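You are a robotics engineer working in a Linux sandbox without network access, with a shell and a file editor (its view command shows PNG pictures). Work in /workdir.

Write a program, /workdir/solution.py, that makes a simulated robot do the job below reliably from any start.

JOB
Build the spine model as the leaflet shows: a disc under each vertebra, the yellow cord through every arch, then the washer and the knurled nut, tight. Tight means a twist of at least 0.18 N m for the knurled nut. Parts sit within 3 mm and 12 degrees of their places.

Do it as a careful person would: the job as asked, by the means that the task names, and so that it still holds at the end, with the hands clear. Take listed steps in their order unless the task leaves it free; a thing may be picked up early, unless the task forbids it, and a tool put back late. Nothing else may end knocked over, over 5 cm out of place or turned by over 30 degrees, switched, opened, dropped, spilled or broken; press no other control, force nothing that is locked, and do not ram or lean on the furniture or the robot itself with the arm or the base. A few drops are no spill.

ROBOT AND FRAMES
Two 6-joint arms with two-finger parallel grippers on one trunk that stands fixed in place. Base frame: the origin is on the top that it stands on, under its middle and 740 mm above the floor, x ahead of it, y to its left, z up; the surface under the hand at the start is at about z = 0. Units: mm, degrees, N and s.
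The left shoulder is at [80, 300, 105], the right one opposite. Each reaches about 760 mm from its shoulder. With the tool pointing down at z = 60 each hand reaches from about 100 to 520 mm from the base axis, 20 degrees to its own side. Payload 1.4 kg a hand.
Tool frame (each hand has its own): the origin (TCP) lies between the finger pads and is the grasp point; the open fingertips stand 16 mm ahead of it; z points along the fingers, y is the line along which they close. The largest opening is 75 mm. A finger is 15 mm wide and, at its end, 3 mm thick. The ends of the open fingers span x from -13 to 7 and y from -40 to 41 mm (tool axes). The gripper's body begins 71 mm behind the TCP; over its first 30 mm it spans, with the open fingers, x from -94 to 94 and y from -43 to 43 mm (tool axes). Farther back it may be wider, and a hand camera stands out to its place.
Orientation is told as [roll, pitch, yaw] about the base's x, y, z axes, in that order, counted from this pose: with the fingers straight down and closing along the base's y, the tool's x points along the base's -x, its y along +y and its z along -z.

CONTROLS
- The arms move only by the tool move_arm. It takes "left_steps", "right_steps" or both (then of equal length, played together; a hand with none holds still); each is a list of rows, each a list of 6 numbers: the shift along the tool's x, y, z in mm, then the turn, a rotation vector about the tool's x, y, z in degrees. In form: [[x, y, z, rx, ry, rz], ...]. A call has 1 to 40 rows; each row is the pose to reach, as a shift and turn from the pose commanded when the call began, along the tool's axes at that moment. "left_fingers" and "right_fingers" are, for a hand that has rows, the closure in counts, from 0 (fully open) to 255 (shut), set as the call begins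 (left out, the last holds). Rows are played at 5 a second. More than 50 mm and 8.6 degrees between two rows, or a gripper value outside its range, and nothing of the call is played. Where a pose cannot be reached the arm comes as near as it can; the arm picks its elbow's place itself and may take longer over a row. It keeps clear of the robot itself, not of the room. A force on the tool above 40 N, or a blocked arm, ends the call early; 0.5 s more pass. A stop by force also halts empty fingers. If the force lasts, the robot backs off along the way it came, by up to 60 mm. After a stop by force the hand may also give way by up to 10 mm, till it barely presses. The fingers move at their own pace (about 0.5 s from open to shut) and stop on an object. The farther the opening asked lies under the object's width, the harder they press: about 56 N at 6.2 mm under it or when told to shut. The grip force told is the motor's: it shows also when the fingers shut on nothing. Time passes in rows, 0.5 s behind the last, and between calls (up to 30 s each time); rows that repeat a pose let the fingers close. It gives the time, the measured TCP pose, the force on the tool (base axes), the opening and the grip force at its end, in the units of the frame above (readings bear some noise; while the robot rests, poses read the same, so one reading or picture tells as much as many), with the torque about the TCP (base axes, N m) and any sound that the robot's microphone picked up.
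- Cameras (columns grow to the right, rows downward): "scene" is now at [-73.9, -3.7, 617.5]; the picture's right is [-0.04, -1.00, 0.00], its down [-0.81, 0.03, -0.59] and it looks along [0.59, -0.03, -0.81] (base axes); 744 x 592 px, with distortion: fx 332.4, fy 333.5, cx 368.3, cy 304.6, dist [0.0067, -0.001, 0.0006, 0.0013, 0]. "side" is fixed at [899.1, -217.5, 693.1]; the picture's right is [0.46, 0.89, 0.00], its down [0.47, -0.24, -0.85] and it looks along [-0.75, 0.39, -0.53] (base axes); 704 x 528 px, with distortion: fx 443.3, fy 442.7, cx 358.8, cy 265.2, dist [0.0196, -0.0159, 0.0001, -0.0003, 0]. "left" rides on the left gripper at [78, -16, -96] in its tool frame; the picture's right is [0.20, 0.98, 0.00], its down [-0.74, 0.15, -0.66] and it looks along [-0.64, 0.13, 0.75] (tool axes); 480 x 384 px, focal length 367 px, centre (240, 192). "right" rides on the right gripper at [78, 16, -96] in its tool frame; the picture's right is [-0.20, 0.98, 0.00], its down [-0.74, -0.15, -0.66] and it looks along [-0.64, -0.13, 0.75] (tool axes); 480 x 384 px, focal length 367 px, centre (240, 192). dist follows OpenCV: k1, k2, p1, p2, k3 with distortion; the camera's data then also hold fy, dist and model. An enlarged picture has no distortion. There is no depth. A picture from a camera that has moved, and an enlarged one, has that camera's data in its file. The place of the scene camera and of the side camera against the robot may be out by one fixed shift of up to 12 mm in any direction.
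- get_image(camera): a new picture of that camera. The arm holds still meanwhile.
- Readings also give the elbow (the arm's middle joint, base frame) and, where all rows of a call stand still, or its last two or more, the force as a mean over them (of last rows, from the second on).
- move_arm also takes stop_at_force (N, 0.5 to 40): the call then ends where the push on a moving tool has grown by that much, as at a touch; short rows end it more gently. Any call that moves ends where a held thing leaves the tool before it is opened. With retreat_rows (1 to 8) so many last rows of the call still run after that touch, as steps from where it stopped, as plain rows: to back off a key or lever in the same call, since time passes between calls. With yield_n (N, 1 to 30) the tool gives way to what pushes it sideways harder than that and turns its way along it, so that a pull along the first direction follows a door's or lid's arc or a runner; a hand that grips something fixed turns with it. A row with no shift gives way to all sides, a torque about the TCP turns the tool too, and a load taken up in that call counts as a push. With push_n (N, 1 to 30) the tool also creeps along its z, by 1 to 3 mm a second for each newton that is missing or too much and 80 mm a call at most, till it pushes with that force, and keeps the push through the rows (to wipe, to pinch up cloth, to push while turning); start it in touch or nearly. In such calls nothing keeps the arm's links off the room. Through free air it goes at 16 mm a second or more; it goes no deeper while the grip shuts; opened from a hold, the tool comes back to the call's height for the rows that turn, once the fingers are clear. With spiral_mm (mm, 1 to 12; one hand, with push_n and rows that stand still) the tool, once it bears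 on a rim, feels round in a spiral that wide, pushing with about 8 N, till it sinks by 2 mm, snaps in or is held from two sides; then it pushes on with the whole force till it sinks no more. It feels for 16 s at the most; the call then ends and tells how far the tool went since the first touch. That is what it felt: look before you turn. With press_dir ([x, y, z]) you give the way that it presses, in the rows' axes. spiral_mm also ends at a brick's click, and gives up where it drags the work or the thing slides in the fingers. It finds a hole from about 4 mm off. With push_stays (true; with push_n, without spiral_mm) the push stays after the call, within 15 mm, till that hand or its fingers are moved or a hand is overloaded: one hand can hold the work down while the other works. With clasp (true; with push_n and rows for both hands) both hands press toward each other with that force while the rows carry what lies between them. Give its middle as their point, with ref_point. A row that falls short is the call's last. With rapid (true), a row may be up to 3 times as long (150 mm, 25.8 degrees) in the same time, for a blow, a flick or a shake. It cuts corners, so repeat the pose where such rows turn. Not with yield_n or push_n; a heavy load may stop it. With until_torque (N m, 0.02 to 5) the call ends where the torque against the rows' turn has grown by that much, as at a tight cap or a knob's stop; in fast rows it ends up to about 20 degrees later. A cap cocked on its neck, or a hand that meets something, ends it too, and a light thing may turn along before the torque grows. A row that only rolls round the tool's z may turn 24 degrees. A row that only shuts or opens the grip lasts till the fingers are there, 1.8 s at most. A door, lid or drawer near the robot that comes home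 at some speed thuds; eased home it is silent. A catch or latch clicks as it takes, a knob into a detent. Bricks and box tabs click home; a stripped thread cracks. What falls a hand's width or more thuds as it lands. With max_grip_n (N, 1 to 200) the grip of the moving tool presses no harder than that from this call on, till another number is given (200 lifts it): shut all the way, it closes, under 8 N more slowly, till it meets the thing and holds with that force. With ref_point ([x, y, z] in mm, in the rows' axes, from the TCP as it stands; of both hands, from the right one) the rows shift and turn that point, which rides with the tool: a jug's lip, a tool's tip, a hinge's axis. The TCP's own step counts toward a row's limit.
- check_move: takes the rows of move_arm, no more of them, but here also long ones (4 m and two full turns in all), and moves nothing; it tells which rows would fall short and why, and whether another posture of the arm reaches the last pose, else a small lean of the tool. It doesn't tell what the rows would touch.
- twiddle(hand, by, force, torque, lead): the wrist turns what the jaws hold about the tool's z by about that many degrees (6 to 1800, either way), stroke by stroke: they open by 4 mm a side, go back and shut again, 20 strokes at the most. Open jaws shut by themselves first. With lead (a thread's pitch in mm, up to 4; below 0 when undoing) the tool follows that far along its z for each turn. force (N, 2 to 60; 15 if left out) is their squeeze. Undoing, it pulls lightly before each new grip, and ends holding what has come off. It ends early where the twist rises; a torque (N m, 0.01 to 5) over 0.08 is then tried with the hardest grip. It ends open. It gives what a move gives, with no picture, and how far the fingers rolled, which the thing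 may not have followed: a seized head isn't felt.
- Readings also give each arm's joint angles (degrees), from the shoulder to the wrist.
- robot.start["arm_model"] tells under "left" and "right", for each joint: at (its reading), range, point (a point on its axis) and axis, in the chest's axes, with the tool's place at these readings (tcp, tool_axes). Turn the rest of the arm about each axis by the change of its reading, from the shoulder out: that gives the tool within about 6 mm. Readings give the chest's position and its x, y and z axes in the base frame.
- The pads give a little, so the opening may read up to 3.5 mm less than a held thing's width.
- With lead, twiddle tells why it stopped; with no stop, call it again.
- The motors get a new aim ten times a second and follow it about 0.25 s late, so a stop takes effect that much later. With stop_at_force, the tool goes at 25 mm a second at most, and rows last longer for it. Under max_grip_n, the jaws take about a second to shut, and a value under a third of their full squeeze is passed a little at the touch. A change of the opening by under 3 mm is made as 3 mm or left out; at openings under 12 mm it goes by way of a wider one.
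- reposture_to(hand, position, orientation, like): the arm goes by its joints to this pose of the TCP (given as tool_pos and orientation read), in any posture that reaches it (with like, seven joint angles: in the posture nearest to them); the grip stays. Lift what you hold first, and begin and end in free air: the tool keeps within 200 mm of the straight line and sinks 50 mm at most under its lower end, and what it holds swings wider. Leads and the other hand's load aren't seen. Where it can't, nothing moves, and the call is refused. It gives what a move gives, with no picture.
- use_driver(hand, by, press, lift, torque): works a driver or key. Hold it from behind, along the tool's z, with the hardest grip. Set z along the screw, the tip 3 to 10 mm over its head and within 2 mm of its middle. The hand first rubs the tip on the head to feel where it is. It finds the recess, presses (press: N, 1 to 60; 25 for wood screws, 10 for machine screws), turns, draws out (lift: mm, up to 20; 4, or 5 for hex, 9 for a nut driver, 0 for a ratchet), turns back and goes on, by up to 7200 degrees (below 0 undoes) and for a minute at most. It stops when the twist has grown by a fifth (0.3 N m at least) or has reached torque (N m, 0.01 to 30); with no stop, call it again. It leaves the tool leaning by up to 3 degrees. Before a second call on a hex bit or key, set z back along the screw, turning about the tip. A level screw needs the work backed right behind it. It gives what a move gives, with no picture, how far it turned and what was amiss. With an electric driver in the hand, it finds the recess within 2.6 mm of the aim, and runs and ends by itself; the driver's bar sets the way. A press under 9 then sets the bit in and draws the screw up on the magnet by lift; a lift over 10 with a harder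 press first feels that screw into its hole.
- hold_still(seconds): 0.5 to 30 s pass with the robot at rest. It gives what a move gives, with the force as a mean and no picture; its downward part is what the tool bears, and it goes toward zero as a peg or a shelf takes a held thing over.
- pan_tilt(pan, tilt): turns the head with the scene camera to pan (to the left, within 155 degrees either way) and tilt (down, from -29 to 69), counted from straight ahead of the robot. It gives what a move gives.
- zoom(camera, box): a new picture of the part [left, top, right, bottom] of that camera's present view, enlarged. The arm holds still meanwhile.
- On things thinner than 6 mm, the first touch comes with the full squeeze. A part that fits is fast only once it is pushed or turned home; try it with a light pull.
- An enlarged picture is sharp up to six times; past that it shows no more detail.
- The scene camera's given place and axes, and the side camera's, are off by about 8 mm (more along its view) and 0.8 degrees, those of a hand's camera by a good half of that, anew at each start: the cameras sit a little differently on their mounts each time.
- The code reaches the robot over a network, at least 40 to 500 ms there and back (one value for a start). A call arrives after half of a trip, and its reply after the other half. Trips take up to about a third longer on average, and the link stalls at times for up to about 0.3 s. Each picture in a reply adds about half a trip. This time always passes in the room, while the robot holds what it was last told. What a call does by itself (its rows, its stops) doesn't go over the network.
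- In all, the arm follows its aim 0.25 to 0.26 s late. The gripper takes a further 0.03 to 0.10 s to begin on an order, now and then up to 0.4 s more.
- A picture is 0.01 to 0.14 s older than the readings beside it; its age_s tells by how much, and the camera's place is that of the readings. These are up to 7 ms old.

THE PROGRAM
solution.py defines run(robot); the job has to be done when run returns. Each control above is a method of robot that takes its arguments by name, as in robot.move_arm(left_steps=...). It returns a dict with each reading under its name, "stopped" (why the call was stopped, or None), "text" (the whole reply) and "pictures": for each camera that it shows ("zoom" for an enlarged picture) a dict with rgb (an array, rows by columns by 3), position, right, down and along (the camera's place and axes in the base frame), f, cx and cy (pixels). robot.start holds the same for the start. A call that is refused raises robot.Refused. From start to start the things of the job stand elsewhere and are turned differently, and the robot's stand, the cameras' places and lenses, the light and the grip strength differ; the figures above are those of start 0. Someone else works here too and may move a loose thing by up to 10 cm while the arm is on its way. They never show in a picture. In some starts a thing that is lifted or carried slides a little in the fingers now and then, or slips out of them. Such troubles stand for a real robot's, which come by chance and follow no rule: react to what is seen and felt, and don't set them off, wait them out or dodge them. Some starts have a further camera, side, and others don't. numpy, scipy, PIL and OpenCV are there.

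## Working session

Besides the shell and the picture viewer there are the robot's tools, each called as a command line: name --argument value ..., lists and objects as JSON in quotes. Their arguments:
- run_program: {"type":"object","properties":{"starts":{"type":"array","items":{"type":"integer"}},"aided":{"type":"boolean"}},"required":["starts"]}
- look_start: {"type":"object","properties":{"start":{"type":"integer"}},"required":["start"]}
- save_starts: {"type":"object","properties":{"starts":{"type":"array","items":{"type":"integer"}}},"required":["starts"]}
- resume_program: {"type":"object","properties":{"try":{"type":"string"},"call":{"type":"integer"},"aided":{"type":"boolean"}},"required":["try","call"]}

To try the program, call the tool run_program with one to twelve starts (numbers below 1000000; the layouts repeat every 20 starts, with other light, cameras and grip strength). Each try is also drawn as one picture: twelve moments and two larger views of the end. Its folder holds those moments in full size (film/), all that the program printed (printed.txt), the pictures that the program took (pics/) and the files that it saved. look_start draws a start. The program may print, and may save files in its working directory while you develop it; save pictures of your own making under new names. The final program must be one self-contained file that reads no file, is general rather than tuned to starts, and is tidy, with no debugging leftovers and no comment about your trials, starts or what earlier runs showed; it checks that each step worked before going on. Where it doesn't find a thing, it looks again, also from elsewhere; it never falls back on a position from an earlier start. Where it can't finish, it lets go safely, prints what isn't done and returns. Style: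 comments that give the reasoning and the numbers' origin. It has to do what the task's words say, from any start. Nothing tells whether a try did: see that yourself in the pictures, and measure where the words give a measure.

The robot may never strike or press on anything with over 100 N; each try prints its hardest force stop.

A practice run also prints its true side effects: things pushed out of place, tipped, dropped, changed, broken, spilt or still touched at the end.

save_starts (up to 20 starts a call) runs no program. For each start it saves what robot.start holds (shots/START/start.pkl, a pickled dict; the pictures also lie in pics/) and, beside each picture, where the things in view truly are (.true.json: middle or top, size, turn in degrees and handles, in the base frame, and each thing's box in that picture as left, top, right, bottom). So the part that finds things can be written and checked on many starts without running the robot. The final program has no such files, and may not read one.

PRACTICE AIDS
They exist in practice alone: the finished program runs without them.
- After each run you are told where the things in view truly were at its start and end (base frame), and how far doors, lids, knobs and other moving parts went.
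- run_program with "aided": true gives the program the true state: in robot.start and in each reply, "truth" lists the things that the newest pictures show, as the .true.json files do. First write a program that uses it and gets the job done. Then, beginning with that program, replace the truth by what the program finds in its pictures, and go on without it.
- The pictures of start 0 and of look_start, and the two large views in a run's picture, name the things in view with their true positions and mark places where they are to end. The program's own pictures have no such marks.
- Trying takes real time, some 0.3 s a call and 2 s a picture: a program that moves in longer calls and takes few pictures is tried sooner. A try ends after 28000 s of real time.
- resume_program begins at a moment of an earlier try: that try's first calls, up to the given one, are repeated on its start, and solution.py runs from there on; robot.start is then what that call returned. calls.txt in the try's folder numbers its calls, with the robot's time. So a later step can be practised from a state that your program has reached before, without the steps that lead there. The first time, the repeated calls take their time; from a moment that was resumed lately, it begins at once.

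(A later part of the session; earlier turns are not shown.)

```bash
cd /workdir && ls && wc -l src/*.py && cat src/10_head.py src/20_arm.py
```

```text
build.py
cal1.py
cal2.py
calx.py
dev.py
ds.py
e1.py
e2.py
e3.py
e4.py
e5.py
e6.py
ed.py
geo.py
geo2.py
harness.py
kin.py
kintest.py
kt
mont.py
mounts.pkl
o
pics
plan_pic.py
py
runs
shots
show.py
sm.py
solution.py
src
src_032
src_033
src_034
src_035
src_036
start0
t1.py
t10.py
t11.py
t12.py
t13.py
t14.py
t15.py
t16.py
t17.py
t18.py
t19.py
t2.py
t20.py
t21.py
t22.py
t3.py
t4.py
t5.py
t6.py
t7.py
t8.py
t9.py
why.py
x1.py
x2.py
x3.py
x4.py
x5.py
x6.py
x_aided.py
x_full.py
x_stack.py
xa.py
xl.py
xlib.py
    90 src/10_head.py
   251 src/20_arm.py
   130 src/30_parts.py
   124 src/40_space.py
   511 src/50_vision.py
    58 src/60_calibration.py
   284 src/70_bench.py
   183 src/80_hands.py
   303 src/90_job.py
   171 src/92_nut.py
    68 src/95_run.py
  2173 total
"""Build the spine model: discs and vertebrae onto the rod, then washer and nut.

Units are mm, degrees, N and N m; poses are 4 x 4 matrices in the base frame.
"""
from contextlib import suppress
from functools import cached_property

import cv2
import numpy as np
from scipy import ndimage
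from scipy.optimize import least_squares
from scipy.spatial import cKDTree
from scipy.spatial.distance import cdist
from scipy.spatial.transform import Rotation

UP = np.array([0.0, 0.0, 1.0])


class Trouble(Exception):
    """A step did not work out; the caller may look again and retry."""


# ---------------------------------------------------------------- geometry

def unit(v):
    return v / np.maximum(np.linalg.norm(v, axis=-1, keepdims=True), 1e-9)


def wrap(angle):
    return (angle + 180.0) % 360.0 - 180.0


def level(azimuth):
    """The horizontal unit vector with this azimuth."""
    a = np.radians(azimuth)
    return np.stack([np.cos(a), np.sin(a), 0 * a], axis=-1)


def bearing(v):
    return np.degrees(np.arctan2(v[1], v[0]))


def rigid(shift=(0, 0, 0), turn=(0, 0, 0)):
    """The pose with this shift and rotation vector."""
    pose = np.eye(4)
    pose[:3, :3] = Rotation.from_rotvec(turn, degrees=True).as_matrix()
    pose[:3, 3] = shift
    return pose


def turn_of(pose):
    return Rotation.from_matrix(pose[..., :3, :3]).as_rotvec(degrees=True)


def apply(pose, points):
    return np.asarray(points, float) @ pose[:3, :3].T + pose[:3, 3]


def moved(pose, shift):
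    return rigid(shift) @ pose


def turned(pose, turn, centre):
    """The pose after a turn about a point, both given in the base frame."""
    return rigid(centre, turn) @ rigid(-np.asarray(centre)) @ pose


def tool_pose(position, roll_pitch_yaw):
    pose = rigid(position)
    pose[:3, :3] = Rotation.from_euler('xyz', roll_pitch_yaw, degrees=True).as_matrix() * [-1, 1, -1]
    return pose


def hand_pose(position, tilt, azimuth):
    """Jaws closing level; the fingers lean from straight down toward the azimuth."""
    return tool_pose(position, [0, -tilt, azimuth])


def heading(pose):
    """The azimuth of a hand's pose."""
    return wrap(bearing(pose[:3, 1]) - 90)


def between(start, end, count):
    """Poses on the straight way from start to end, both included."""
    turn = turn_of(end @ np.linalg.inv(start))
    shift = end[:3, 3] - start[:3, 3]
    return np.array([moved(turned(start, s * turn, start[:3, 3]), s * shift)
                     for s in np.linspace(0, 1, count)])


# -------------------------------------------------------------------- arms

JOINTS = [0, 1, 3, 4, 5, 6]     # the third of the seven listed joints is a dummy
# Friction leaves a motor this far behind its aim, and a link is a further PLAY behind
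# its motor (degrees; measured by reversing each joint and watching with the hand camera).
LAG = np.array([0.2, 0.4, 0.4, 0.7, 0.5, 0.4])
PLAY = np.array([0.15, 0.0, 0.0, 0.05, 0.13, 0.1])
# N m for each radian that a motor is kept from its aim (from the force read while pressing).
STIFFNESS = np.array([80.0, 80.0, 80.0, 10.0, 10.0, 10.0])


class Link:
    """The connection to the robot; it keeps the newest readings."""

    def __init__(self, robot):
        self.robot = robot
        self.reply = robot.start

    def call(self, control, **arguments):
        try:
            reply = getattr(self.robot, control)(**arguments)
        except self.robot.Refused as refusal:
            raise Trouble(f'{control} was refused: {refusal}') from None
        self.reply = {**self.reply, 'stopped': None, **reply}
        return reply


class Arm:
    """Kinematics and motion of one arm, in true joint angles.

    The true angles differ from the read ones by an offset that the calibration finds.
    Commands lead the wanted angles by the friction lag, so the soft arm keeps to its path.
    """

    def __init__(self, link, name):
        self.link, self.name = link, name
        self.side = 1 if name == 'left' else -1
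        start = link.robot.start
        model = start['arm_model'][name]
        chest = rigid(start['chest position'])
        chest[:3, :3] = np.transpose(start['chest axes'])
        self.home = np.array(model['at'])[JOINTS]
        self.range = np.array(model['range'])[JOINTS]
        self.points = apply(chest, np.array(model['point'])[JOINTS])
        self.axes = unit(np.array(model['axis'])[JOINTS] @ chest[:3, :3].T)
        tool = rigid(model['tcp'])
        tool[:3, :3] = Rotation.from_matrix(np.transpose(model['tool_axes'])).as_matrix()
        self.tool = chest @ tool
        self.twists = np.zeros((6, 4, 4))
        self.twists[:, :3, :3] = np.cross(np.eye(3), self.axes[:, None])
        self.twists[:, :3, 3] = np.cross(self.points, self.axes)
        self.offset = np.zeros(6)       # true minus read angles
        self.bias = np.zeros(6)         # middle of the friction band
        self.lag = LAG.copy()           # half its width
        self.doubt = np.tile(np.diag([0.4, 0.2]) ** 2, (6, 1, 1))       # covariance of these two
        self.lean = np.zeros(6)         # where in that band each command stands, -1 to 1
        self.slack = np.zeros(6)        # how far each link trails its motor
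        self.load = None                # the held part and its pose in the tool frame
        self.grip = None                # the tool's pose in that part's frame as it was planned
        self.read = self.motor_angles()
        self.command, self.aim = None, self.q

    def links(self, q):
        """How each link has moved from the model's posture; q may hold many postures."""
        turn = np.radians(q - self.home)[..., None, None]
        out = np.eye(4) + np.sin(turn) * self.twists + (1 - np.cos(turn)) * (self.twists @ self.twists)
        for j in range(1, 6):
            out[..., j, :, :] = out[..., j - 1, :, :] @ out[..., j, :, :]
        return out

    def fk(self, q):
        return self.links(q)[..., 5, :, :] @ self.tool

    def rates(self, links):
        """The TCP's shift and the tool's turn for a radian of each joint."""
        axes = np.einsum('njab,jb->nja', links[..., :3, :3], self.axes)
        points = np.einsum('njab,jb->nja', links[..., :3, :3], self.points) + links[..., :3, 3]
        return np.cross(axes, (links[:, 5] @ self.tool)[:, None, :3, 3] - points), axes

    def toward(self, q, goal, damping):
        """A damped least-squares step from postures toward poses, and by how much they miss these."""
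        links = self.links(q)
        now = links[:, 5] @ self.tool
        # A radian counts like 200 mm, about the length of the hand.
        miss = np.c_[goal[:, :3, 3] - now[:, :3, 3], 200 * np.radians(turn_of(goal @ np.linalg.inv(now)))]
        shifts, axes = self.rates(links)
        rates = np.concatenate([shifts, 200 * axes], axis=2)
        step = np.linalg.solve(rates @ rates.transpose(0, 2, 1) + damping ** 2 * np.eye(6), rates @ miss[..., None])
        return np.degrees(step[..., 0]), miss

    def ik(self, poses, seed=None):
        """Postures for the poses, and how many degrees each stays inside the joint ranges."""
        goal = np.reshape(poses, (-1, 4, 4))
        q = np.tile(self.home if seed is None else seed, (len(goal), 1))
        if seed is None:
            away = (goal[:, :3, 3] - 150 * goal[:, :3, 2] - self.points[0]).T
            q[:, 0] = bearing(away) * np.sign(self.axes[0, 2])
            q[:, 5] = wrap(bearing(away) - bearing(goal[:, :3, 1].T) + 90) * np.sign(-self.axes[5, 2])
        for _ in range(40):
            step, miss = self.toward(q, goal, 5)
            if np.abs(miss).max() < 0.005:
                break
            q += step * np.minimum(1, 20 / (np.abs(step).max(axis=1, keepdims=True) + 1e-9))
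        room = np.where(np.abs(miss).max(axis=1) < 0.3, self.room(q), -99.0)
        return (q, room) if np.ndim(poses) == 3 else (q[0], room[0])

    def room(self, q):
        """Degrees left to the nearest joint limit, for the true and for the read angles."""
        low = self.range[:, 0] + np.maximum(self.offset, 0)
        high = self.range[:, 1] + np.minimum(self.offset, 0)
        return np.minimum(q - low, high - q).min(axis=-1)

    def reading(self, what):
        return self.link.reply[f'{self.name}_{what}']

    def motor_angles(self):
        """The joints' readings (good to 1 mrad), bettered by that of the tool's pose (good to 0.1 mm)."""
        angles = np.array(self.reading('joint angles'))[JOINTS]
        pose = tool_pose(self.reading('tool_pos'), self.reading('orientation'))
        return angles + self.toward(angles[None], pose[None], 100)[0][0]

    @property
    def q(self):
        return self.read - self.slack + self.offset

    @property
    def pose(self):
        return self.fk(self.q)

    @property
    def width(self):
        return self.reading('width')

    def update(self):
        read = self.motor_angles()
        self.slack = np.clip(self.slack + read - self.read, -PLAY, PLAY)
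        self.read = read

    def resync(self):
        """Make the commanded pose known again, which a cut-short call leaves open."""
        self.update()
        here = self.fk(self.read)
        angles = Rotation.from_matrix(here[:3, :3] * [-1, 1, -1]).as_euler('xyz', degrees=True)
        self.command = self.read.copy()
        try:
            self.link.call('reposture_to', hand=self.name, position=here[:3, 3].tolist(),
                           orientation=angles.tolist(), like=np.insert(self.read, 2, 0).tolist())
        except Trouble:
            # Refused close to the other arm; then the command is still about one lag ahead.
            self.command += self.bias + self.lean * self.lag
        self.update()
        self.lean = np.clip((self.command - self.read - self.bias) / self.lag, -1, 1)
        self.aim = self.q

    def play(self, path, trim=True, **options):
        """Run through the postures, a row each.

        With trim, what is left of the error corrects later commands; it must be off
        whenever the hand may bear on something, or the push would keep growing.
        """
        if self.command is None:
            self.resync()
        commands, before = [], self.q
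        for q in path:
            # A joint that turns back by 0.1 degree has its command cross the whole band.
            self.lean = np.clip(self.lean + (q - self.aim) / 0.05, -1, 1)
            self.aim = q
            commands.append(q - self.offset + self.bias + self.lean * (self.lag + PLAY))
        rows, last = [], self.command
        for command in commands:
            step = np.linalg.inv(self.fk(last)) @ self.fk(command)
            parts = int(max(np.linalg.norm(step[:3, 3]) / 48, np.linalg.norm(turn_of(step)) / 8.2)) + 1
            rows.extend(np.linspace(last, command, parts + 1)[1:])
            last = command
        # A row's turn is told from the call's start, so a call must stay well under 180 degrees.
        while rows:
            steps = np.linalg.inv(self.fk(self.command)) @ self.fk(np.array(rows[:40]))
            turns = turn_of(steps)
            count = np.argmax(np.r_[np.linalg.norm(turns, axis=1) > 150, True])
            steps = np.c_[steps[:, :3, 3], turns][:count]
            reply = self.link.call('move_arm', **{self.name + '_steps': steps.tolist()}, **options)
            self.command, rows = rows[count - 1], rows[count:]
            self.update()
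            why = reply['stopped'] or next((key for key in reply if 'out of reach' in key), None)
            if why:
                self.resync()
                raise Trouble(f'the {self.name} arm stopped: {why}')
        # Bias and lag drift with the posture, by about 0.2 and 0.06 degree over 40 degrees.
        self.doubt += np.diag([0.2, 0.06]) ** 2 * (np.abs(self.q - before).max() + 1) / 40
        if trim:
            self.trim()

    def trim(self):
        """Share the error left on each joint between its bias and its lag (a Kalman step)."""
        weights = np.c_[np.ones(6), self.lean] * (np.abs(self.lean) > 0.99)[:, None]
        spread = np.einsum('jab,jb->ja', self.doubt, weights)
        gain = spread / ((spread * weights).sum(axis=1, keepdims=True) + 0.03 ** 2)
        log('trim', self.name, self.q, self.lean, self.command - self.read, self.aim - self.q)
        change = gain * (self.aim - self.q)[:, None]
        # One odd reading must not spoil a lag; with the elbow nearly straight they are all odd.
        lag = np.clip(self.lag + np.clip(change[:, 1], -0.12, 0.12) * (self.q[2] > 50), 0.03, 1.4)
        self.bias = np.clip(self.bias + (change * weights).sum(axis=1) - self.lean * (lag - self.lag), -2.5, 2.5)
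        self.lag = lag
        self.doubt -= gain[:, :, None] * spread[:, None, :]
        self.aim = self.q

    def follow(self, postures, speed=150.0, **options):
        """Go through the postures at about this many mm/s, easing in and out."""
        way = np.vstack([self.aim, postures])
        poses = self.fk(way)
        steps = np.linalg.inv(poses[:-1]) @ poses[1:]
        # A degree of the hand or of a joint takes as long as 5 or 3.5 mm of travel.
        length = np.max([np.linalg.norm(steps[:, :3, 3], axis=1), 5 * np.linalg.norm(turn_of(steps), axis=1),
                         3.5 * np.abs(np.diff(way, axis=0)).max(axis=1)], axis=0)
        along = np.r_[0, np.cumsum(length + 1e-6)]
        count = int(along[-1] / (0.2 * speed)) + 1
        pace = np.convolve(np.ones(count), [1, 1, 1] if along[-1] > 10 else [1])
        at = along[-1] * np.cumsum(pace) / pace.sum()
        self.play(np.array([np.interp(at, along, joint) for joint in way.T]).T, **options)

    def line(self, goal):
        """Postures along the straight way to a pose."""
        postures, room = self.ik(between(self.fk(self.aim), goal, 9)[1:], self.aim)
        if room.min() < 0.5:
            raise Trouble(f'the {self.name} arm cannot reach along its way')
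        return postures

    def slide(self, goal, speed=80.0, **options):
        self.follow(self.line(goal), speed, **options)

    def pressing(self, postures, force):
        """The aims that bear straight down on what the tool meets in these postures; the joints act as springs."""
        levers = self.rates(self.links(postures))[0][..., 2] / 1000
        return postures - np.degrees(force * levers / STIFFNESS)

    def fingers(self, counts, rows=3, **options):
        """Work the fingers while the arm holds its command."""
        if self.command is None:
            self.resync()
        self.link.call('move_arm', **{self.name + '_steps': [[0] * 6] * rows,
                                      self.name + '_fingers': int(counts)}, **options)
        self.update()

    def open_to(self, width):
        self.fingers(counts_for(width))


def counts_for(width):
    """The crank makes the opening a curved function of the counts (read off the gripper)."""
    return int(np.interp(width, [0, 22, 37, 41, 51, 75], [255, 180, 130, 115, 80, 0]))
```

```bash
cd /workdir && cat src/80_hands.py
```

```text
# ------------------------------------------------------- picking parts up

# The arms reach the rod's top only with the fingers leaning by 40 degrees or more, and
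# past 48 the hand's camera comes too near the mat while they pick.
THREADING_TILTS, ALL_TILTS = (45, 41), (-25, -12, 0, 15, 30, 45)
SQUEEZE = 25.0          # firm enough for parts of a few dozen grams
LEEWAY = 14.0           # the fingers open this much wider than the part
STAND_OFF = 50.0        # from here the hand still passes over a lying vertebra


def grip_pose(tilt, azimuth, above=0.5):
    """The tool in a part's frame: fingertips beside the hole, this far above the underside."""
    pose = hand_pose(0 * UP, tilt, azimuth)
    lowest = apply(pose, FINGERTIP + [FINGER_EDGE, 0, 16])[:, 2].min()
    # An upright finger meets the part with the middle of its end, a leaning one with its corner.
    touching = apply(pose, [FINGER_EDGE - np.interp(tilt, [-25, 0, 45], [10, 5.5, 0.7]), 0, 15.4])
    return moved(pose, [-touching[0], -touching[1], above - lowest])


def gripped_width(kind, grip):
    return 2 * np.linalg.norm(kind.half_axes * grip[:2, 1])


def askew(grip):
    """By how many degrees the jaws are turned from a vertebra's widest span."""
    return abs(wrap(2 * heading(grip))) / 2


def grips_for(kind, tilts):
    """Grips that suit a part. A vertebra's body is oval, and its processes leave little room."""
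    if kind not in VERTEBRAE:
        # Leaning fingers that fall short squeeze a round part forward, so they reach 1 mm past its middle.
        return [moved(grip_pose(tilt, azimuth, 5.0 if kind is NUT else 0.3), tilt / 45 * level(azimuth))
                for tilt in tilts for azimuth in range(0, 360, 10)]
    grips = []
    for tilt in tilts:
        for azimuth in np.add.outer([0, 180], np.arange(-30, 31, 5)).flat:
            for above in (0.5, 5, 9):
                grip = grip_pose(tilt, azimuth, above)
                balls = np.vstack([hand_balls(1, gripped_width(kind, grip) + more) for more in (4, LEEWAY)])
                if (kind.shape.distance(apply(grip, balls[:, :3])) - balls[:, 3]).min() > 1.9:
                    grips.append(grip)
                    break
    return grips


def drawn_back(pose, distance):
    """The tool on its way to or from a grip, on which the part stays in its camera's view."""
    return moved(pose, distance * unit(0.5 * UP - pose[:3, 2]))


class Handler(Bench):
    """Picks up and puts down loose parts."""

    def __init__(self, robot):
        super().__init__(robot)
        self.failed = []                # arm and tool pose of each grip that did not work

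    def rate_grips(self, arm, part, pose, grips, leeway=LEEWAY):
        """How well each grip can be made on the part in this pose, up to 10; below zero it cannot.

        With less leeway for the fingers, the hand may also come closer to other things.
        """
        rating = np.full(len(grips), -1.0)
        if not grips:
            return rating
        backs = (0, 20, STAND_OFF)
        postures, room = arm.ik(np.array([drawn_back(pose @ grip, back) for grip in grips for back in backs]))
        room = room.reshape(-1, len(backs)).min(axis=1) - 3
        postures = postures[np.repeat(room > 0, len(backs))]
        if len(postures):
            width = 2 * part.kind.radius + leeway
            gaps = clearance(arm, postures, self.things(arm, [part, self.other(arm)]), width, floor=-99) + 10 - leeway
            # Only the slim fingertips may brush the mat or the table.
            centres, radii = arm_balls(arm, postures, width)
            ground = MAT_TOP * (inside_mat(self.mat, centres) > -radii) + np.where(radii > 5, 6, -2.5)
            # Far out, heights are measured a few mm off; a part that seems sunk takes its ground along.
            sunk = max(0, self.ground(pose[:3, 3], -25) - pose[2, 3])
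            gaps[(centres[..., 2] - radii < ground - sunk).any(axis=1)] = -1
            rating[room > 0] = np.minimum(np.minimum(gaps.reshape(-1, len(backs)).min(axis=1), room[room > 0]), 10)
        # Stretched out, the arm sags and follows badly, so that is a last resort.
        rating = np.minimum(rating, max(0.5, (575 - np.linalg.norm(pose[:3, 3] - arm.points[0])) / 3))
        for pose_then in (pose_then for arm_then, pose_then in self.failed if arm_then is arm):
            differ = np.linalg.inv(pose_then) @ pose @ np.array(grips)
            rating[(np.linalg.norm(differ[:, :3, 3], axis=1) < 12) & (np.linalg.norm(turn_of(differ), axis=1) < 18)] = -1
        return rating

    def look_at(self, arm, part, reach):
        """Measure a lying part with this hand's camera, and note where it is."""
        view = self.eyes[arm].look(part.top, part.kind.shape.high[1] + reach + 8)
        sighting = Sighting(view, part, reach, 1.5, self.screens([part]))
        if part.kind in VERTEBRAE:
            orient([sighting], [UP], (6, 3))
        show(part.kind.name, sighting)
        if not sighting.convinces(0.45):
            self.loose.remove(part)
            raise Trouble(f'the {part.kind.name} is not where it was')
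        sighting = Sighting(view, sighting.part, 1.5, 4.0, self.screens([part]))
        sighting.sharpen(5, np.eye(3) if part.slope > 5 else [UP])
        show(part.kind.name, sighting)
        log('look', part.kind.name, sighting.score, sighting.part.place, sighting.part.place - part.place, wrap(sighting.part.yaw - part.yaw), sighting.part.slope)
        part.pose = sighting.part.pose

    def pick(self, arm, part, grip, leeway=LEEWAY):
        width = gripped_width(part.kind, grip)
        # Until it has worked the grip counts as failed, so that a second try comes from elsewhere.
        self.failed.append((arm, part.pose @ grip))
        arm.open_to(width + leeway)
        self.go(arm, arm.ik(drawn_back(part.pose @ grip, STAND_OFF))[0])
        self.look_at(arm, part, 12)
        goal = part.pose @ grip
        arm.slide(drawn_back(goal, 24))
        arm.slide(drawn_back(goal, 8))
        # The fingertips may now touch the mat, so the rest is not used for trimming.
        arm.slide(goal, trim=False)
        log('arrived', arm.pose[:3, 3] - goal[:3, 3])
        if arm.pose[2, 3] - goal[2, 3] > 0.7:
            arm.slide(moved(goal, (goal[2, 3] - arm.pose[2, 3]) * UP), trim=False)
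        arm.fingers(255, 7, max_grip_n=SQUEEZE)
        log('gripped', arm.width, width, arm.reading('grasp_force'), arm.pose[:3, 3] - goal[:3, 3])
        # The pads and a disc's rubber give by up to 4 mm.
        if not -6 < arm.width - width < 3:
            arm.open_to(width + leeway)
            arm.slide(drawn_back(goal, STAND_OFF))
            raise Trouble(f'the fingers did not close on the {part.kind.name}')
        self.failed.pop()
        held = np.linalg.inv(arm.pose) @ part.pose
        held[1, 3] = 0                  # the jaws centre it
        self.loose.remove(part)
        arm.load, arm.grip = (part, held), grip
        arm.slide(drawn_back(arm.pose, STAND_OFF))

    @staticmethod
    def holds(arm):
        """Whether the load is still between the fingers."""
        arm.fingers(255, 5)
        return arm.width > min(arm.load[0].kind.half_axes)

    def let_go(self, arm):
        """Open the fingers and draw them back; gives the part."""
        part, held = arm.load
        part.pose, arm.load = arm.pose @ held, None
        arm.open_to(gripped_width(part.kind, np.linalg.inv(held)) + LEEWAY - 3)
        arm.slide(drawn_back(arm.pose, STAND_OFF))
        return part

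    def put_down(self, arm, pose):
        goal = pose @ np.linalg.inv(arm.load[1])
        self.go(arm, arm.ik(drawn_back(goal, STAND_OFF))[0])
        arm.slide(moved(goal, 32 * UP))
        arm.slide(moved(goal, 7 * UP))
        arm.slide(moved(goal, -2 * UP), 30, trim=False)
        self.loose.append(self.let_go(arm))
        self.loose[-1].pose = rigid([*self.loose[-1].place[:2], pose[2, 3]], self.loose[-1].yaw * UP)

    def set_aside(self, arm):
        """Lay the held part on a new place, as near as may be to the open middle of this arm's side."""
        part, grip = arm.load[0], arm.grip
        # However the part has slid or tipped, the hand comes down as it did to pick it up.
        arm.load = part, np.linalg.inv(grip)
        yaws = [swing - heading(grip) for swing in (0, 30, -30)]
        for pose in self.free_poses(arm, part, apply(self.mat, [0, 165 * arm.side, 0]), yaws):
            if np.linalg.norm(pose[:3, 3] - part.place) > 40 and self.rate_grips(arm, part, pose, [grip])[0] > 5:
                return self.put_down(arm, pose)
        self.put_down(arm, part.pose)

    def free_poses(self, arm, part, near, yaws):
        """Poses on the mat where the part can lie clear of all else, the nearest first.

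        The yaws are counted from the direction in which the arm reaches out to the place.
        """
        spots = apply(self.mat, [(x, y, 0) for x in range(-120, 121, 30) for y in range(-240, 241, 30)])
        spots = sorted([np.r_[near[:2], MAT_TOP], *spots], key=lambda spot: np.linalg.norm(spot - near))
        balls, things = part.kind.shape.balls, self.things(arm, [part, self.other(arm)])
        for spot in spots:
            for yaw in yaws:
                pose = rigid(spot, (bearing(spot - arm.points[0]) + yaw) * UP)
                centres = apply(pose, balls[:, :3])
                if inside_mat(self.mat, spot) > 28 and all(
                        (shape.distance(apply(np.linalg.inv(at), centres)) - balls[:, 3]).min() > 10 for shape, at in things):
                    yield pose
```

```bash
cd /workdir && cat src/90_job.py
```

```text
# ----------------------------------------------------------------- the job

HOVER = 30.0            # a carried part arrives this far above the rod


class Builder(Handler):
    """Stacks the parts on the rod."""

    next_up = None          # the part that was last picked up to be threaded
    setbacks = 0            # how often the present step has gone wrong

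    @property
    def seat(self):
        """The height above the mat at which the next part comes to rest."""
        return NUT_RESTS if len(self.stack) == len(ORDER) - 1 else SEAT + sum(part.kind.height for part in self.stack)

    def on_rod(self, height):
        return self.stand @ rigid(height * UP)

    def off_axis(self, arm):
        return np.linalg.norm((arm.pose - self.stand)[:2, 3])

    def lowest(self, arm, kind, grip):
        """How far down the rod this grip can take a part, and the joints' least room on the way."""
        heights = np.r_[ROD_TOP + HOVER, np.arange(ROD_TOP, self.seat, -6), self.seat]
        postures, room = arm.ik(np.array([self.on_rod(height) @ grip for height in heights]))
        things = self.things(arm, [self.other(arm), *self.stack])
        gaps = clearance(arm, postures, things, gripped_width(kind, grip))
        count = np.argmax(np.r_[(room < 4) | (gaps < 3), True])
        return (heights[count - 1], room[:count].min()) if count else (np.inf, -1)

    def threading_grips(self, arm, kind):
        """The grips with which this arm can thread a part, in the stand's frame, the best first."""
        grips = [grip for grip in grips_for(kind, THREADING_TILTS) if kind is NUT or kind is WASHER or askew(grip) < 45]
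        room = arm.ik(np.array([self.on_rod(ROD_TOP) @ grip for grip in grips]))[1]
        rated = []
        for grip in np.array(grips)[room > 8]:
            height, room = self.lowest(arm, kind, grip)
            # The rod meets the palm 110 mm above the fingertips; the first parts slide the rest.
            if height <= max(self.seat, ROD_TOP - 80):
                rated.append((min(room, 20) - height / 2 - 0.4 * askew(grip) * (kind in VERTEBRAE), grip))
        return [grip for _, grip in sorted(rated, key=lambda pair: -pair[0])]

    def fetch(self, kind):
        """Pick up a part of this kind ready for threading, or else lay it where that can be done."""
        self.next_up = None
        if not any(part.kind is kind for part in self.loose):
            self.search(kind)
        parts = [part for part in self.loose if part.kind is kind]
        if not parts:
            raise Trouble(f'no {kind.name} is to be seen')
        wanted = {arm: self.threading_grips(arm, kind) for arm in self.arms}
        if kind not in VERTEBRAE:
            # A round part may be taken from any side.
            wanted = {arm: grips_for(kind, THREADING_TILTS) if grips else [] for arm, grips in wanted.items()}
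        options = [(rating - 0.15 * k * (kind in VERTEBRAE) + 5 * grips[k][2, 2] - np.linalg.norm(part.place - arm.points[0]) / 100
                    - 0.01 * abs(wrap(heading(part.pose @ grips[k]) - bearing(part.place - arm.points[0]))),
                    arm, part, grips[k])
                   for arm, grips in wanted.items() for part in parts
                   for k, rating in enumerate(self.rate_grips(arm, part, part.pose, grips)) if rating > 1]
        if options:
            rating, arm, part, grip = max(options, key=lambda option: option[0])
            log('fetch', kind.name, arm.name, rating, part.place, 'az', heading(grip), 'above', grip[2, 3])
            self.next_up = part
            self.pick(arm, part, grip)
        elif not self.stage(parts, wanted):
            # Next best is to get it into the open, or else the parts that lie nearest to it.
            apart = {part: np.linalg.norm(part.place - parts[0].place) for part in self.loose}
            others = [part for part in sorted(apart, key=apart.get) if 0 < apart[part] < 120]
            if not any(self.shift(part, leeway) for part in parts + others for leeway in (LEEWAY, LEEWAY / 2)):
                # With no other grip left, those that failed deserve another try.
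                self.failed.clear()
                raise Trouble(f'no hand can get at the {kind.name}')

    def shift(self, part, leeway):
        """Set a part aside by its freest grip; tells whether there was one."""
        grips = grips_for(part.kind, ALL_TILTS)
        options = [(rating - 0.1 * askew(grip) * (part.kind in VERTEBRAE) - grip[2, 0], arm, grip) for arm in self.arms
                   for rating, grip in zip(self.rate_grips(arm, part, part.pose, grips, leeway), grips) if rating > 0]
        if options:
            _, arm, grip = max(options, key=lambda option: option[0])
            log('shift', part.kind.name, arm.name, leeway)
            self.pick(arm, part, grip, leeway)
            self.set_aside(arm)
        return bool(options)

    def stage(self, parts, wanted):
        """Move one of the parts to a place and turn in which a wanted grip is free; tells whether it could."""
        grips = grips_for(parts[0].kind, ALL_TILTS)
        options = [(self.rate_grips(arm, part, part.pose, grips), arm, part) for arm in self.arms for part in parts]
        for here, arm, part in sorted(options, key=lambda option: -option[0].max()):
            usable = [grip for grip, rating in zip(grips, here) if rating > max(0, here.max() - 6)]
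            for taker in (arm, self.other(arm)) if usable else ():
                best = wanted[taker][:4] if part.kind in VERTEBRAE else wanted[taker][::2]
                swings = (0, 25, -25, 50, -50) if part.kind in VERTEBRAE else (0, 60, -60, 120, -120, 180)
                for pose in self.free_poses(taker, part, part.place, [swing - heading(grip) for swing in swings for grip in best[:1]]):
                    if self.rate_grips(taker, part, pose, best).max() < 8:
                        continue
                    there = self.rate_grips(arm, part, pose, usable)
                    if there.max() > 3:
                        merit = np.minimum(there, self.rate_grips(arm, part, part.pose, usable)) - 99 * (there <= 3)
                        grip = usable[np.argmax(merit - [0.2 * askew(g) * (part.kind in VERTEBRAE) for g in usable])]
                        log('stage', part.kind.name, arm.name, part.place, part.yaw, '->', pose[:3, 3], bearing(pose[:3, 0]), 'grip', grip[:3, 2], askew(grip))
                        self.pick(arm, part, grip)
                        self.put_down(arm, pose)
                        return True
        return False

    def watch(self, arm):
        """Bring the other hand's camera to where it sees the rod's top across this hand."""
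        other, grip = self.other(arm), np.linalg.inv(arm.load[1])
        azimuth = heading(self.stand @ grip)
        # After a setback it looks from elsewhere, which also changes the background.
        wishes = [(distance, 45 + dip, azimuth + arm.side * apart, dip)
                  for apart in np.roll((90, 100, 80, 112, 68, 125), -(self.setbacks % 4))
                  for distance in (275, 255, 235) for dip in (0, 6, 12)]
        lowered = arm.ik(self.on_rod(ROD_TOP) @ grip)[0]
        for posture in self.vantages(other, self.on_rod(ROD_TOP)[:3, 3], wishes, 12):
            if arms_apart(other, posture[None], arm, lowered)[0] > 10:
                return self.go(other, posture)
        raise Trouble('the free hand finds no view of the rod')

    def look_across(self, arm):
        half = 0.6 * arm.load[0].kind.shape.high[0] + 34
        return self.eyes[self.other(arm)].look(self.on_rod(ROD_TOP + 5)[:3, 3], half)

    def sight_rod(self, view):
        """Where a view shows the rod's top, and the level axis across that line of sight."""
        bare = np.clip(self.seat + 3, ROD_TOP - 36, ROD_TOP - 14)
        patch, outline = rod_patch(view, self.stand[:3, 3], bare, ROD_TOP - 3, 12, 5.0, self.screens([ROD, CORD, *self.stack]))
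        score, shift = locate_rod(patch, outline, 12)
        show('rod', patch, outline, shift, score)
        if score < 0.3:
            raise Trouble('the rod is not where it was')
        # The cameras disagree by some mm; the stand's place is kept near their mean.
        self.move_stand(rigid((score > 0.55) * shift[0] / 4 * patch.axes[0]))
        return patch.point(shift), unit(np.cross(patch.point(shift) - patch.eye, UP))

    @staticmethod
    def sight_held(view, part, reach, across, screens=None):
        """A held part as a view shows it; across is how far it is trusted sideways."""
        rough = Sighting(view, part, reach, 2.0, screens)
        # Seen nearly edge-on, a lean toward the camera looks like one away from it, so only a turn within the
        # picture is sought. The black nut's cannot be told against the black fingers; its bore forgives 7 degrees.
        lean = [unit(rough.patch.axes[2] * [1, 1, 0])] * (part.kind is not NUT)
        if isinstance(view, Stencil):
            axes = lean
            orient([rough], axes, (5, 2))
        else:
            yaw = [UP] * (part.kind in VERTEBRAE)
            axes = lean + yaw
            orient([rough], yaw, (4, 2))
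        show('rough', rough)
        if rough.score < 0.25:
            raise Trouble(f'the {part.kind.name} does not sit right in the fingers')
        fine = Sighting(view, rough.part, (across, 1), 4.0, screens).sharpen(across, axes, 3, across)
        show('fine', fine)
        log('seen', view.camera.name, rough.score, fine.part.place - part.place, turn_of(fine.part.pose @ np.linalg.inv(part.pose)))
        return fine.part

    def sight_side(self, arm, backdrop, reach):
        """Note how the other hand sees the part slid and tipped between the jaws.

        Gives the axis across that view, and how far along it hole and rod are apart. As both are
        in one picture, errors of the camera's own place cancel.
        """
        part, view = Part(arm.load[0].kind, arm.pose @ arm.load[1]), self.look_across(arm)
        rod, side_on = self.sight_rod(view)
        seen = self.sight_held(Stencil(view, backdrop), part, reach, 1.0)
        ahead = side_on @ (seen.place - rod)
        jaws, along = arm.pose[:3, 1], np.cross(arm.pose[:3, 1], UP)
        place = part.place + along * (ahead - side_on @ (part.place - self.stand[:3, 3])) / (side_on @ along)
        # The two arms disagree on heights by up to 4 mm, and the jaws hold the part midway.
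        higher = seen.place[2] - part.place[2]
        place += (higher - np.clip(higher, -4, 4)) * UP + (arm.pose[:3, 3] - place) @ jaws * jaws
        arm.load = arm.load[0], np.linalg.inv(arm.pose) @ moved(seen.pose, place - seen.place)
        return side_on, ahead

    def sight_hole(self, arm, backdrop):
        """Note how the part sits in the fingers, and give how far its hole stands beside the rod."""
        side_on, ahead = self.sight_side(arm, backdrop, (9, 7))
        seen = Part(arm.load[0].kind, arm.pose @ arm.load[1])
        view = self.eyes[arm].look(seen.place - 8 * UP, 0.4 * seen.kind.shape.high[0] + 30)
        rod, head_on = self.sight_rod(view)
        # The fingertips hide a small part's sides from their own camera, but they hold it midway.
        across = 1.0 if seen.kind in VERTEBRAE else 0.3
        own = self.sight_held(view, seen, (2.5 * across, seen.kind.height / 4 + 4), across,
                              self.screens([ROD, CORD, *self.stack]))
        arm.load = arm.load[0], np.linalg.inv(arm.pose) @ own.pose
        return np.linalg.solve([side_on, head_on, UP], [ahead, head_on @ (own.place - rod), 0])

    def line_up(self, arm):
        """Bring the held part just over the rod; gives the tool's pose that sets it on the tip."""
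        kind, held = arm.load[0].kind, arm.load[1]
        if kind not in VERTEBRAE:
            # A round part's own x axis is free, so it is renamed to suit the best grip.
            swing = heading(np.linalg.inv(held)) - heading(self.threading_grips(arm, kind)[0])
            arm.load = arm.load[0], held @ rigid(turn=swing * UP)
        hover = self.on_rod(ROD_TOP + HOVER) @ np.linalg.inv(arm.load[1])
        # The room behind the rod is full of look-alikes, so it is first pictured with the part held high.
        high = arm.ik(hand_pose(hover[:3, 3] + 35 * UP, 55, heading(hover)))[0]
        # The other hand must not be shut in under this one.
        self.make_way(arm, high[None], 45)
        self.go(arm, high)
        self.watch(arm)
        checkpoint(self)
        backdrop = self.look_across(arm)
        arm.slide(hover)
        # On its way the part may have slid by most of its height.
        self.sight_side(arm, backdrop, (16, 0.75 * kind.height + 5))
        arm.slide(moved(hover, (self.on_rod(ROD_TOP + 14) - hover @ arm.load[1])[:3, 3]))
        for count, gap in enumerate((8, 4, 10, 5, 4)):
            beside = self.sight_hole(arm, backdrop)
            now = arm.pose @ arm.load[1]
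            turn = turn_of(self.stand @ np.linalg.inv(now)) * [1, 1, kind in VERTEBRAE]
            # The holes leave 3 degrees of play.
            goal = turned(arm.pose, turn * (np.linalg.norm(turn) > (2 if count else 1)), now[:3, 3])
            goal = moved(goal, (MAT_TOP + ROD_TOP - now[2, 3]) * UP - beside)
            log('beside', beside, turn, now[2, 3] - MAT_TOP - ROD_TOP)
            if not 30 < np.degrees(np.arccos(-goal[2, 2])) < 72:
                raise Trouble(f'the {kind.name} has tipped too far in the fingers')
            # The joints stick and slip, so short moves are no better than about 1.5 mm.
            if count and np.linalg.norm(beside) < 1.6 + 0.4 * count and np.linalg.norm(turn) < 3 + count / 2:
                return goal
            arm.slide(moved(goal, gap * UP))
        raise Trouble(f'the {kind.name} does not come over the rod')

    def lower(self, arm, goal):
        """Take the held part down the rod, rubbing it about lightly where it catches; tells whether it got there."""
        self.make_way(arm, arm.line(goal), 3)
        arm.slide(goal, 30, trim=False)
        for stroke in (3.0, 4.0, 5.5):
            short = arm.pose[2, 3] - goal[2, 3]
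            log('lower', (goal @ arm.load[1])[2, 3] - MAT_TOP, arm.pose[:3, 3] - goal[:3, 3], arm.reading('force'))
            if short < 4:
                break
            # Aimed 3 mm too low, the arm bears down with about 1 N while it draws a star.
            star = [moved(goal, (short - 3) * UP + stroke * way) for way in level(157.5 * np.arange(9))]
            arm.play(np.repeat(arm.ik(np.array(star + [goal]), arm.aim)[0], 3, axis=0), trim=False)
        return arm.pose[2, 3] - goal[2, 3] < 6.5

    def thread(self, arm):
        """Lower the held part down the rod and let go of it."""
        kind = arm.load[0].kind
        on_tip = self.line_up(arm)
        checkpoint(self)
        end = min(self.lowest(arm, kind, np.linalg.inv(arm.load[1]))[0], max(self.seat, ROD_TOP - 60))
        try:
            # It may catch on the rod's tip, on the step under the thread and on the cord's tip.
            for height in sorted({max(end, h) for h in (ROD_TOP - 9, THREAD_START - 7, CORD_TOP - 20, end)}, reverse=True):
                if not self.lower(arm, moved(on_tip, (height - ROD_TOP) * UP)) and height >= CORD_TOP - 20:
                    raise Trouble(f'the {kind.name} catches on its way down')
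        except Trouble:
            arm.slide(moved(on_tip, HOVER * UP), trim=False)
            raise
        self.settle(arm)

    def settle(self, arm):
        """Let go of a part over the rod; it counts as stacked once it is seen on its seat."""
        part = self.let_go(arm)
        part.pose = self.on_rod(self.seat)
        self.stack.append(part)
        if not self.seen_seated(arm, part):
            self.stack.pop()
            self.review()
            if sum(other.kind is part.kind for other in self.loose + self.stack) == ORDER.count(part.kind):
                raise Trouble(f'the {part.kind.name} has fallen beside the rod')
            # It lies nowhere else, so it is on the rod; the next part's height will tell the rest.
            log('UNSURE', part.kind.name)
            part.pose = self.on_rod(self.seat)
            self.stack.append(part)

    def sight_stacked(self, view, part, reach):
        return Sighting(view, part, reach, 3.0, self.screens([ROD, PEDESTAL, *self.stack])).sharpen(1, [UP])

    def seen_seated(self, arm, part):
        """Whether the part shows at its seat's height, from one of up to three sides."""
        azimuth = heading(arm.pose)
        for swings in ((15, 5), (35, 45), (-10, -25)):
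            wishes = [(distance, tilt, azimuth - arm.side * swing, 5) for swing in swings
                      for distance in (210, 240, 180) for tilt in (42, 32, 22, 52)]
            for posture in self.vantages(arm, part.top, wishes, 12, [self.other(arm)])[:1]:
                self.go(arm, posture)
                sighting = self.sight_stacked(self.eyes[arm].look(part.top, 55), part, 7)
                show('seated', sighting)
                log('seated', part.kind.name, sighting.score, sighting.part.place - part.place, turn_of(sighting.part.pose @ np.linalg.inv(part.pose)))
                # The arm sags a little up here, so heights read about 2 mm too high.
                if sighting.score > (0.33 if part.kind in VERTEBRAE else 0.4) and abs(sighting.part.place[2] - part.place[2] - 2) < 4.5:
                    return True
        return False

    def add(self, kind):
        """Get a part of this kind from wherever it lies onto the stack."""
        for _ in range(4):
            for arm in self.arms:
                if arm.load and arm.load[0] is self.next_up:
                    return self.thread(arm)
                if arm.load:
                    self.set_aside(arm)
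            self.fetch(kind)
        raise Trouble(f'the {kind.name} does not come to lie within reach')
```

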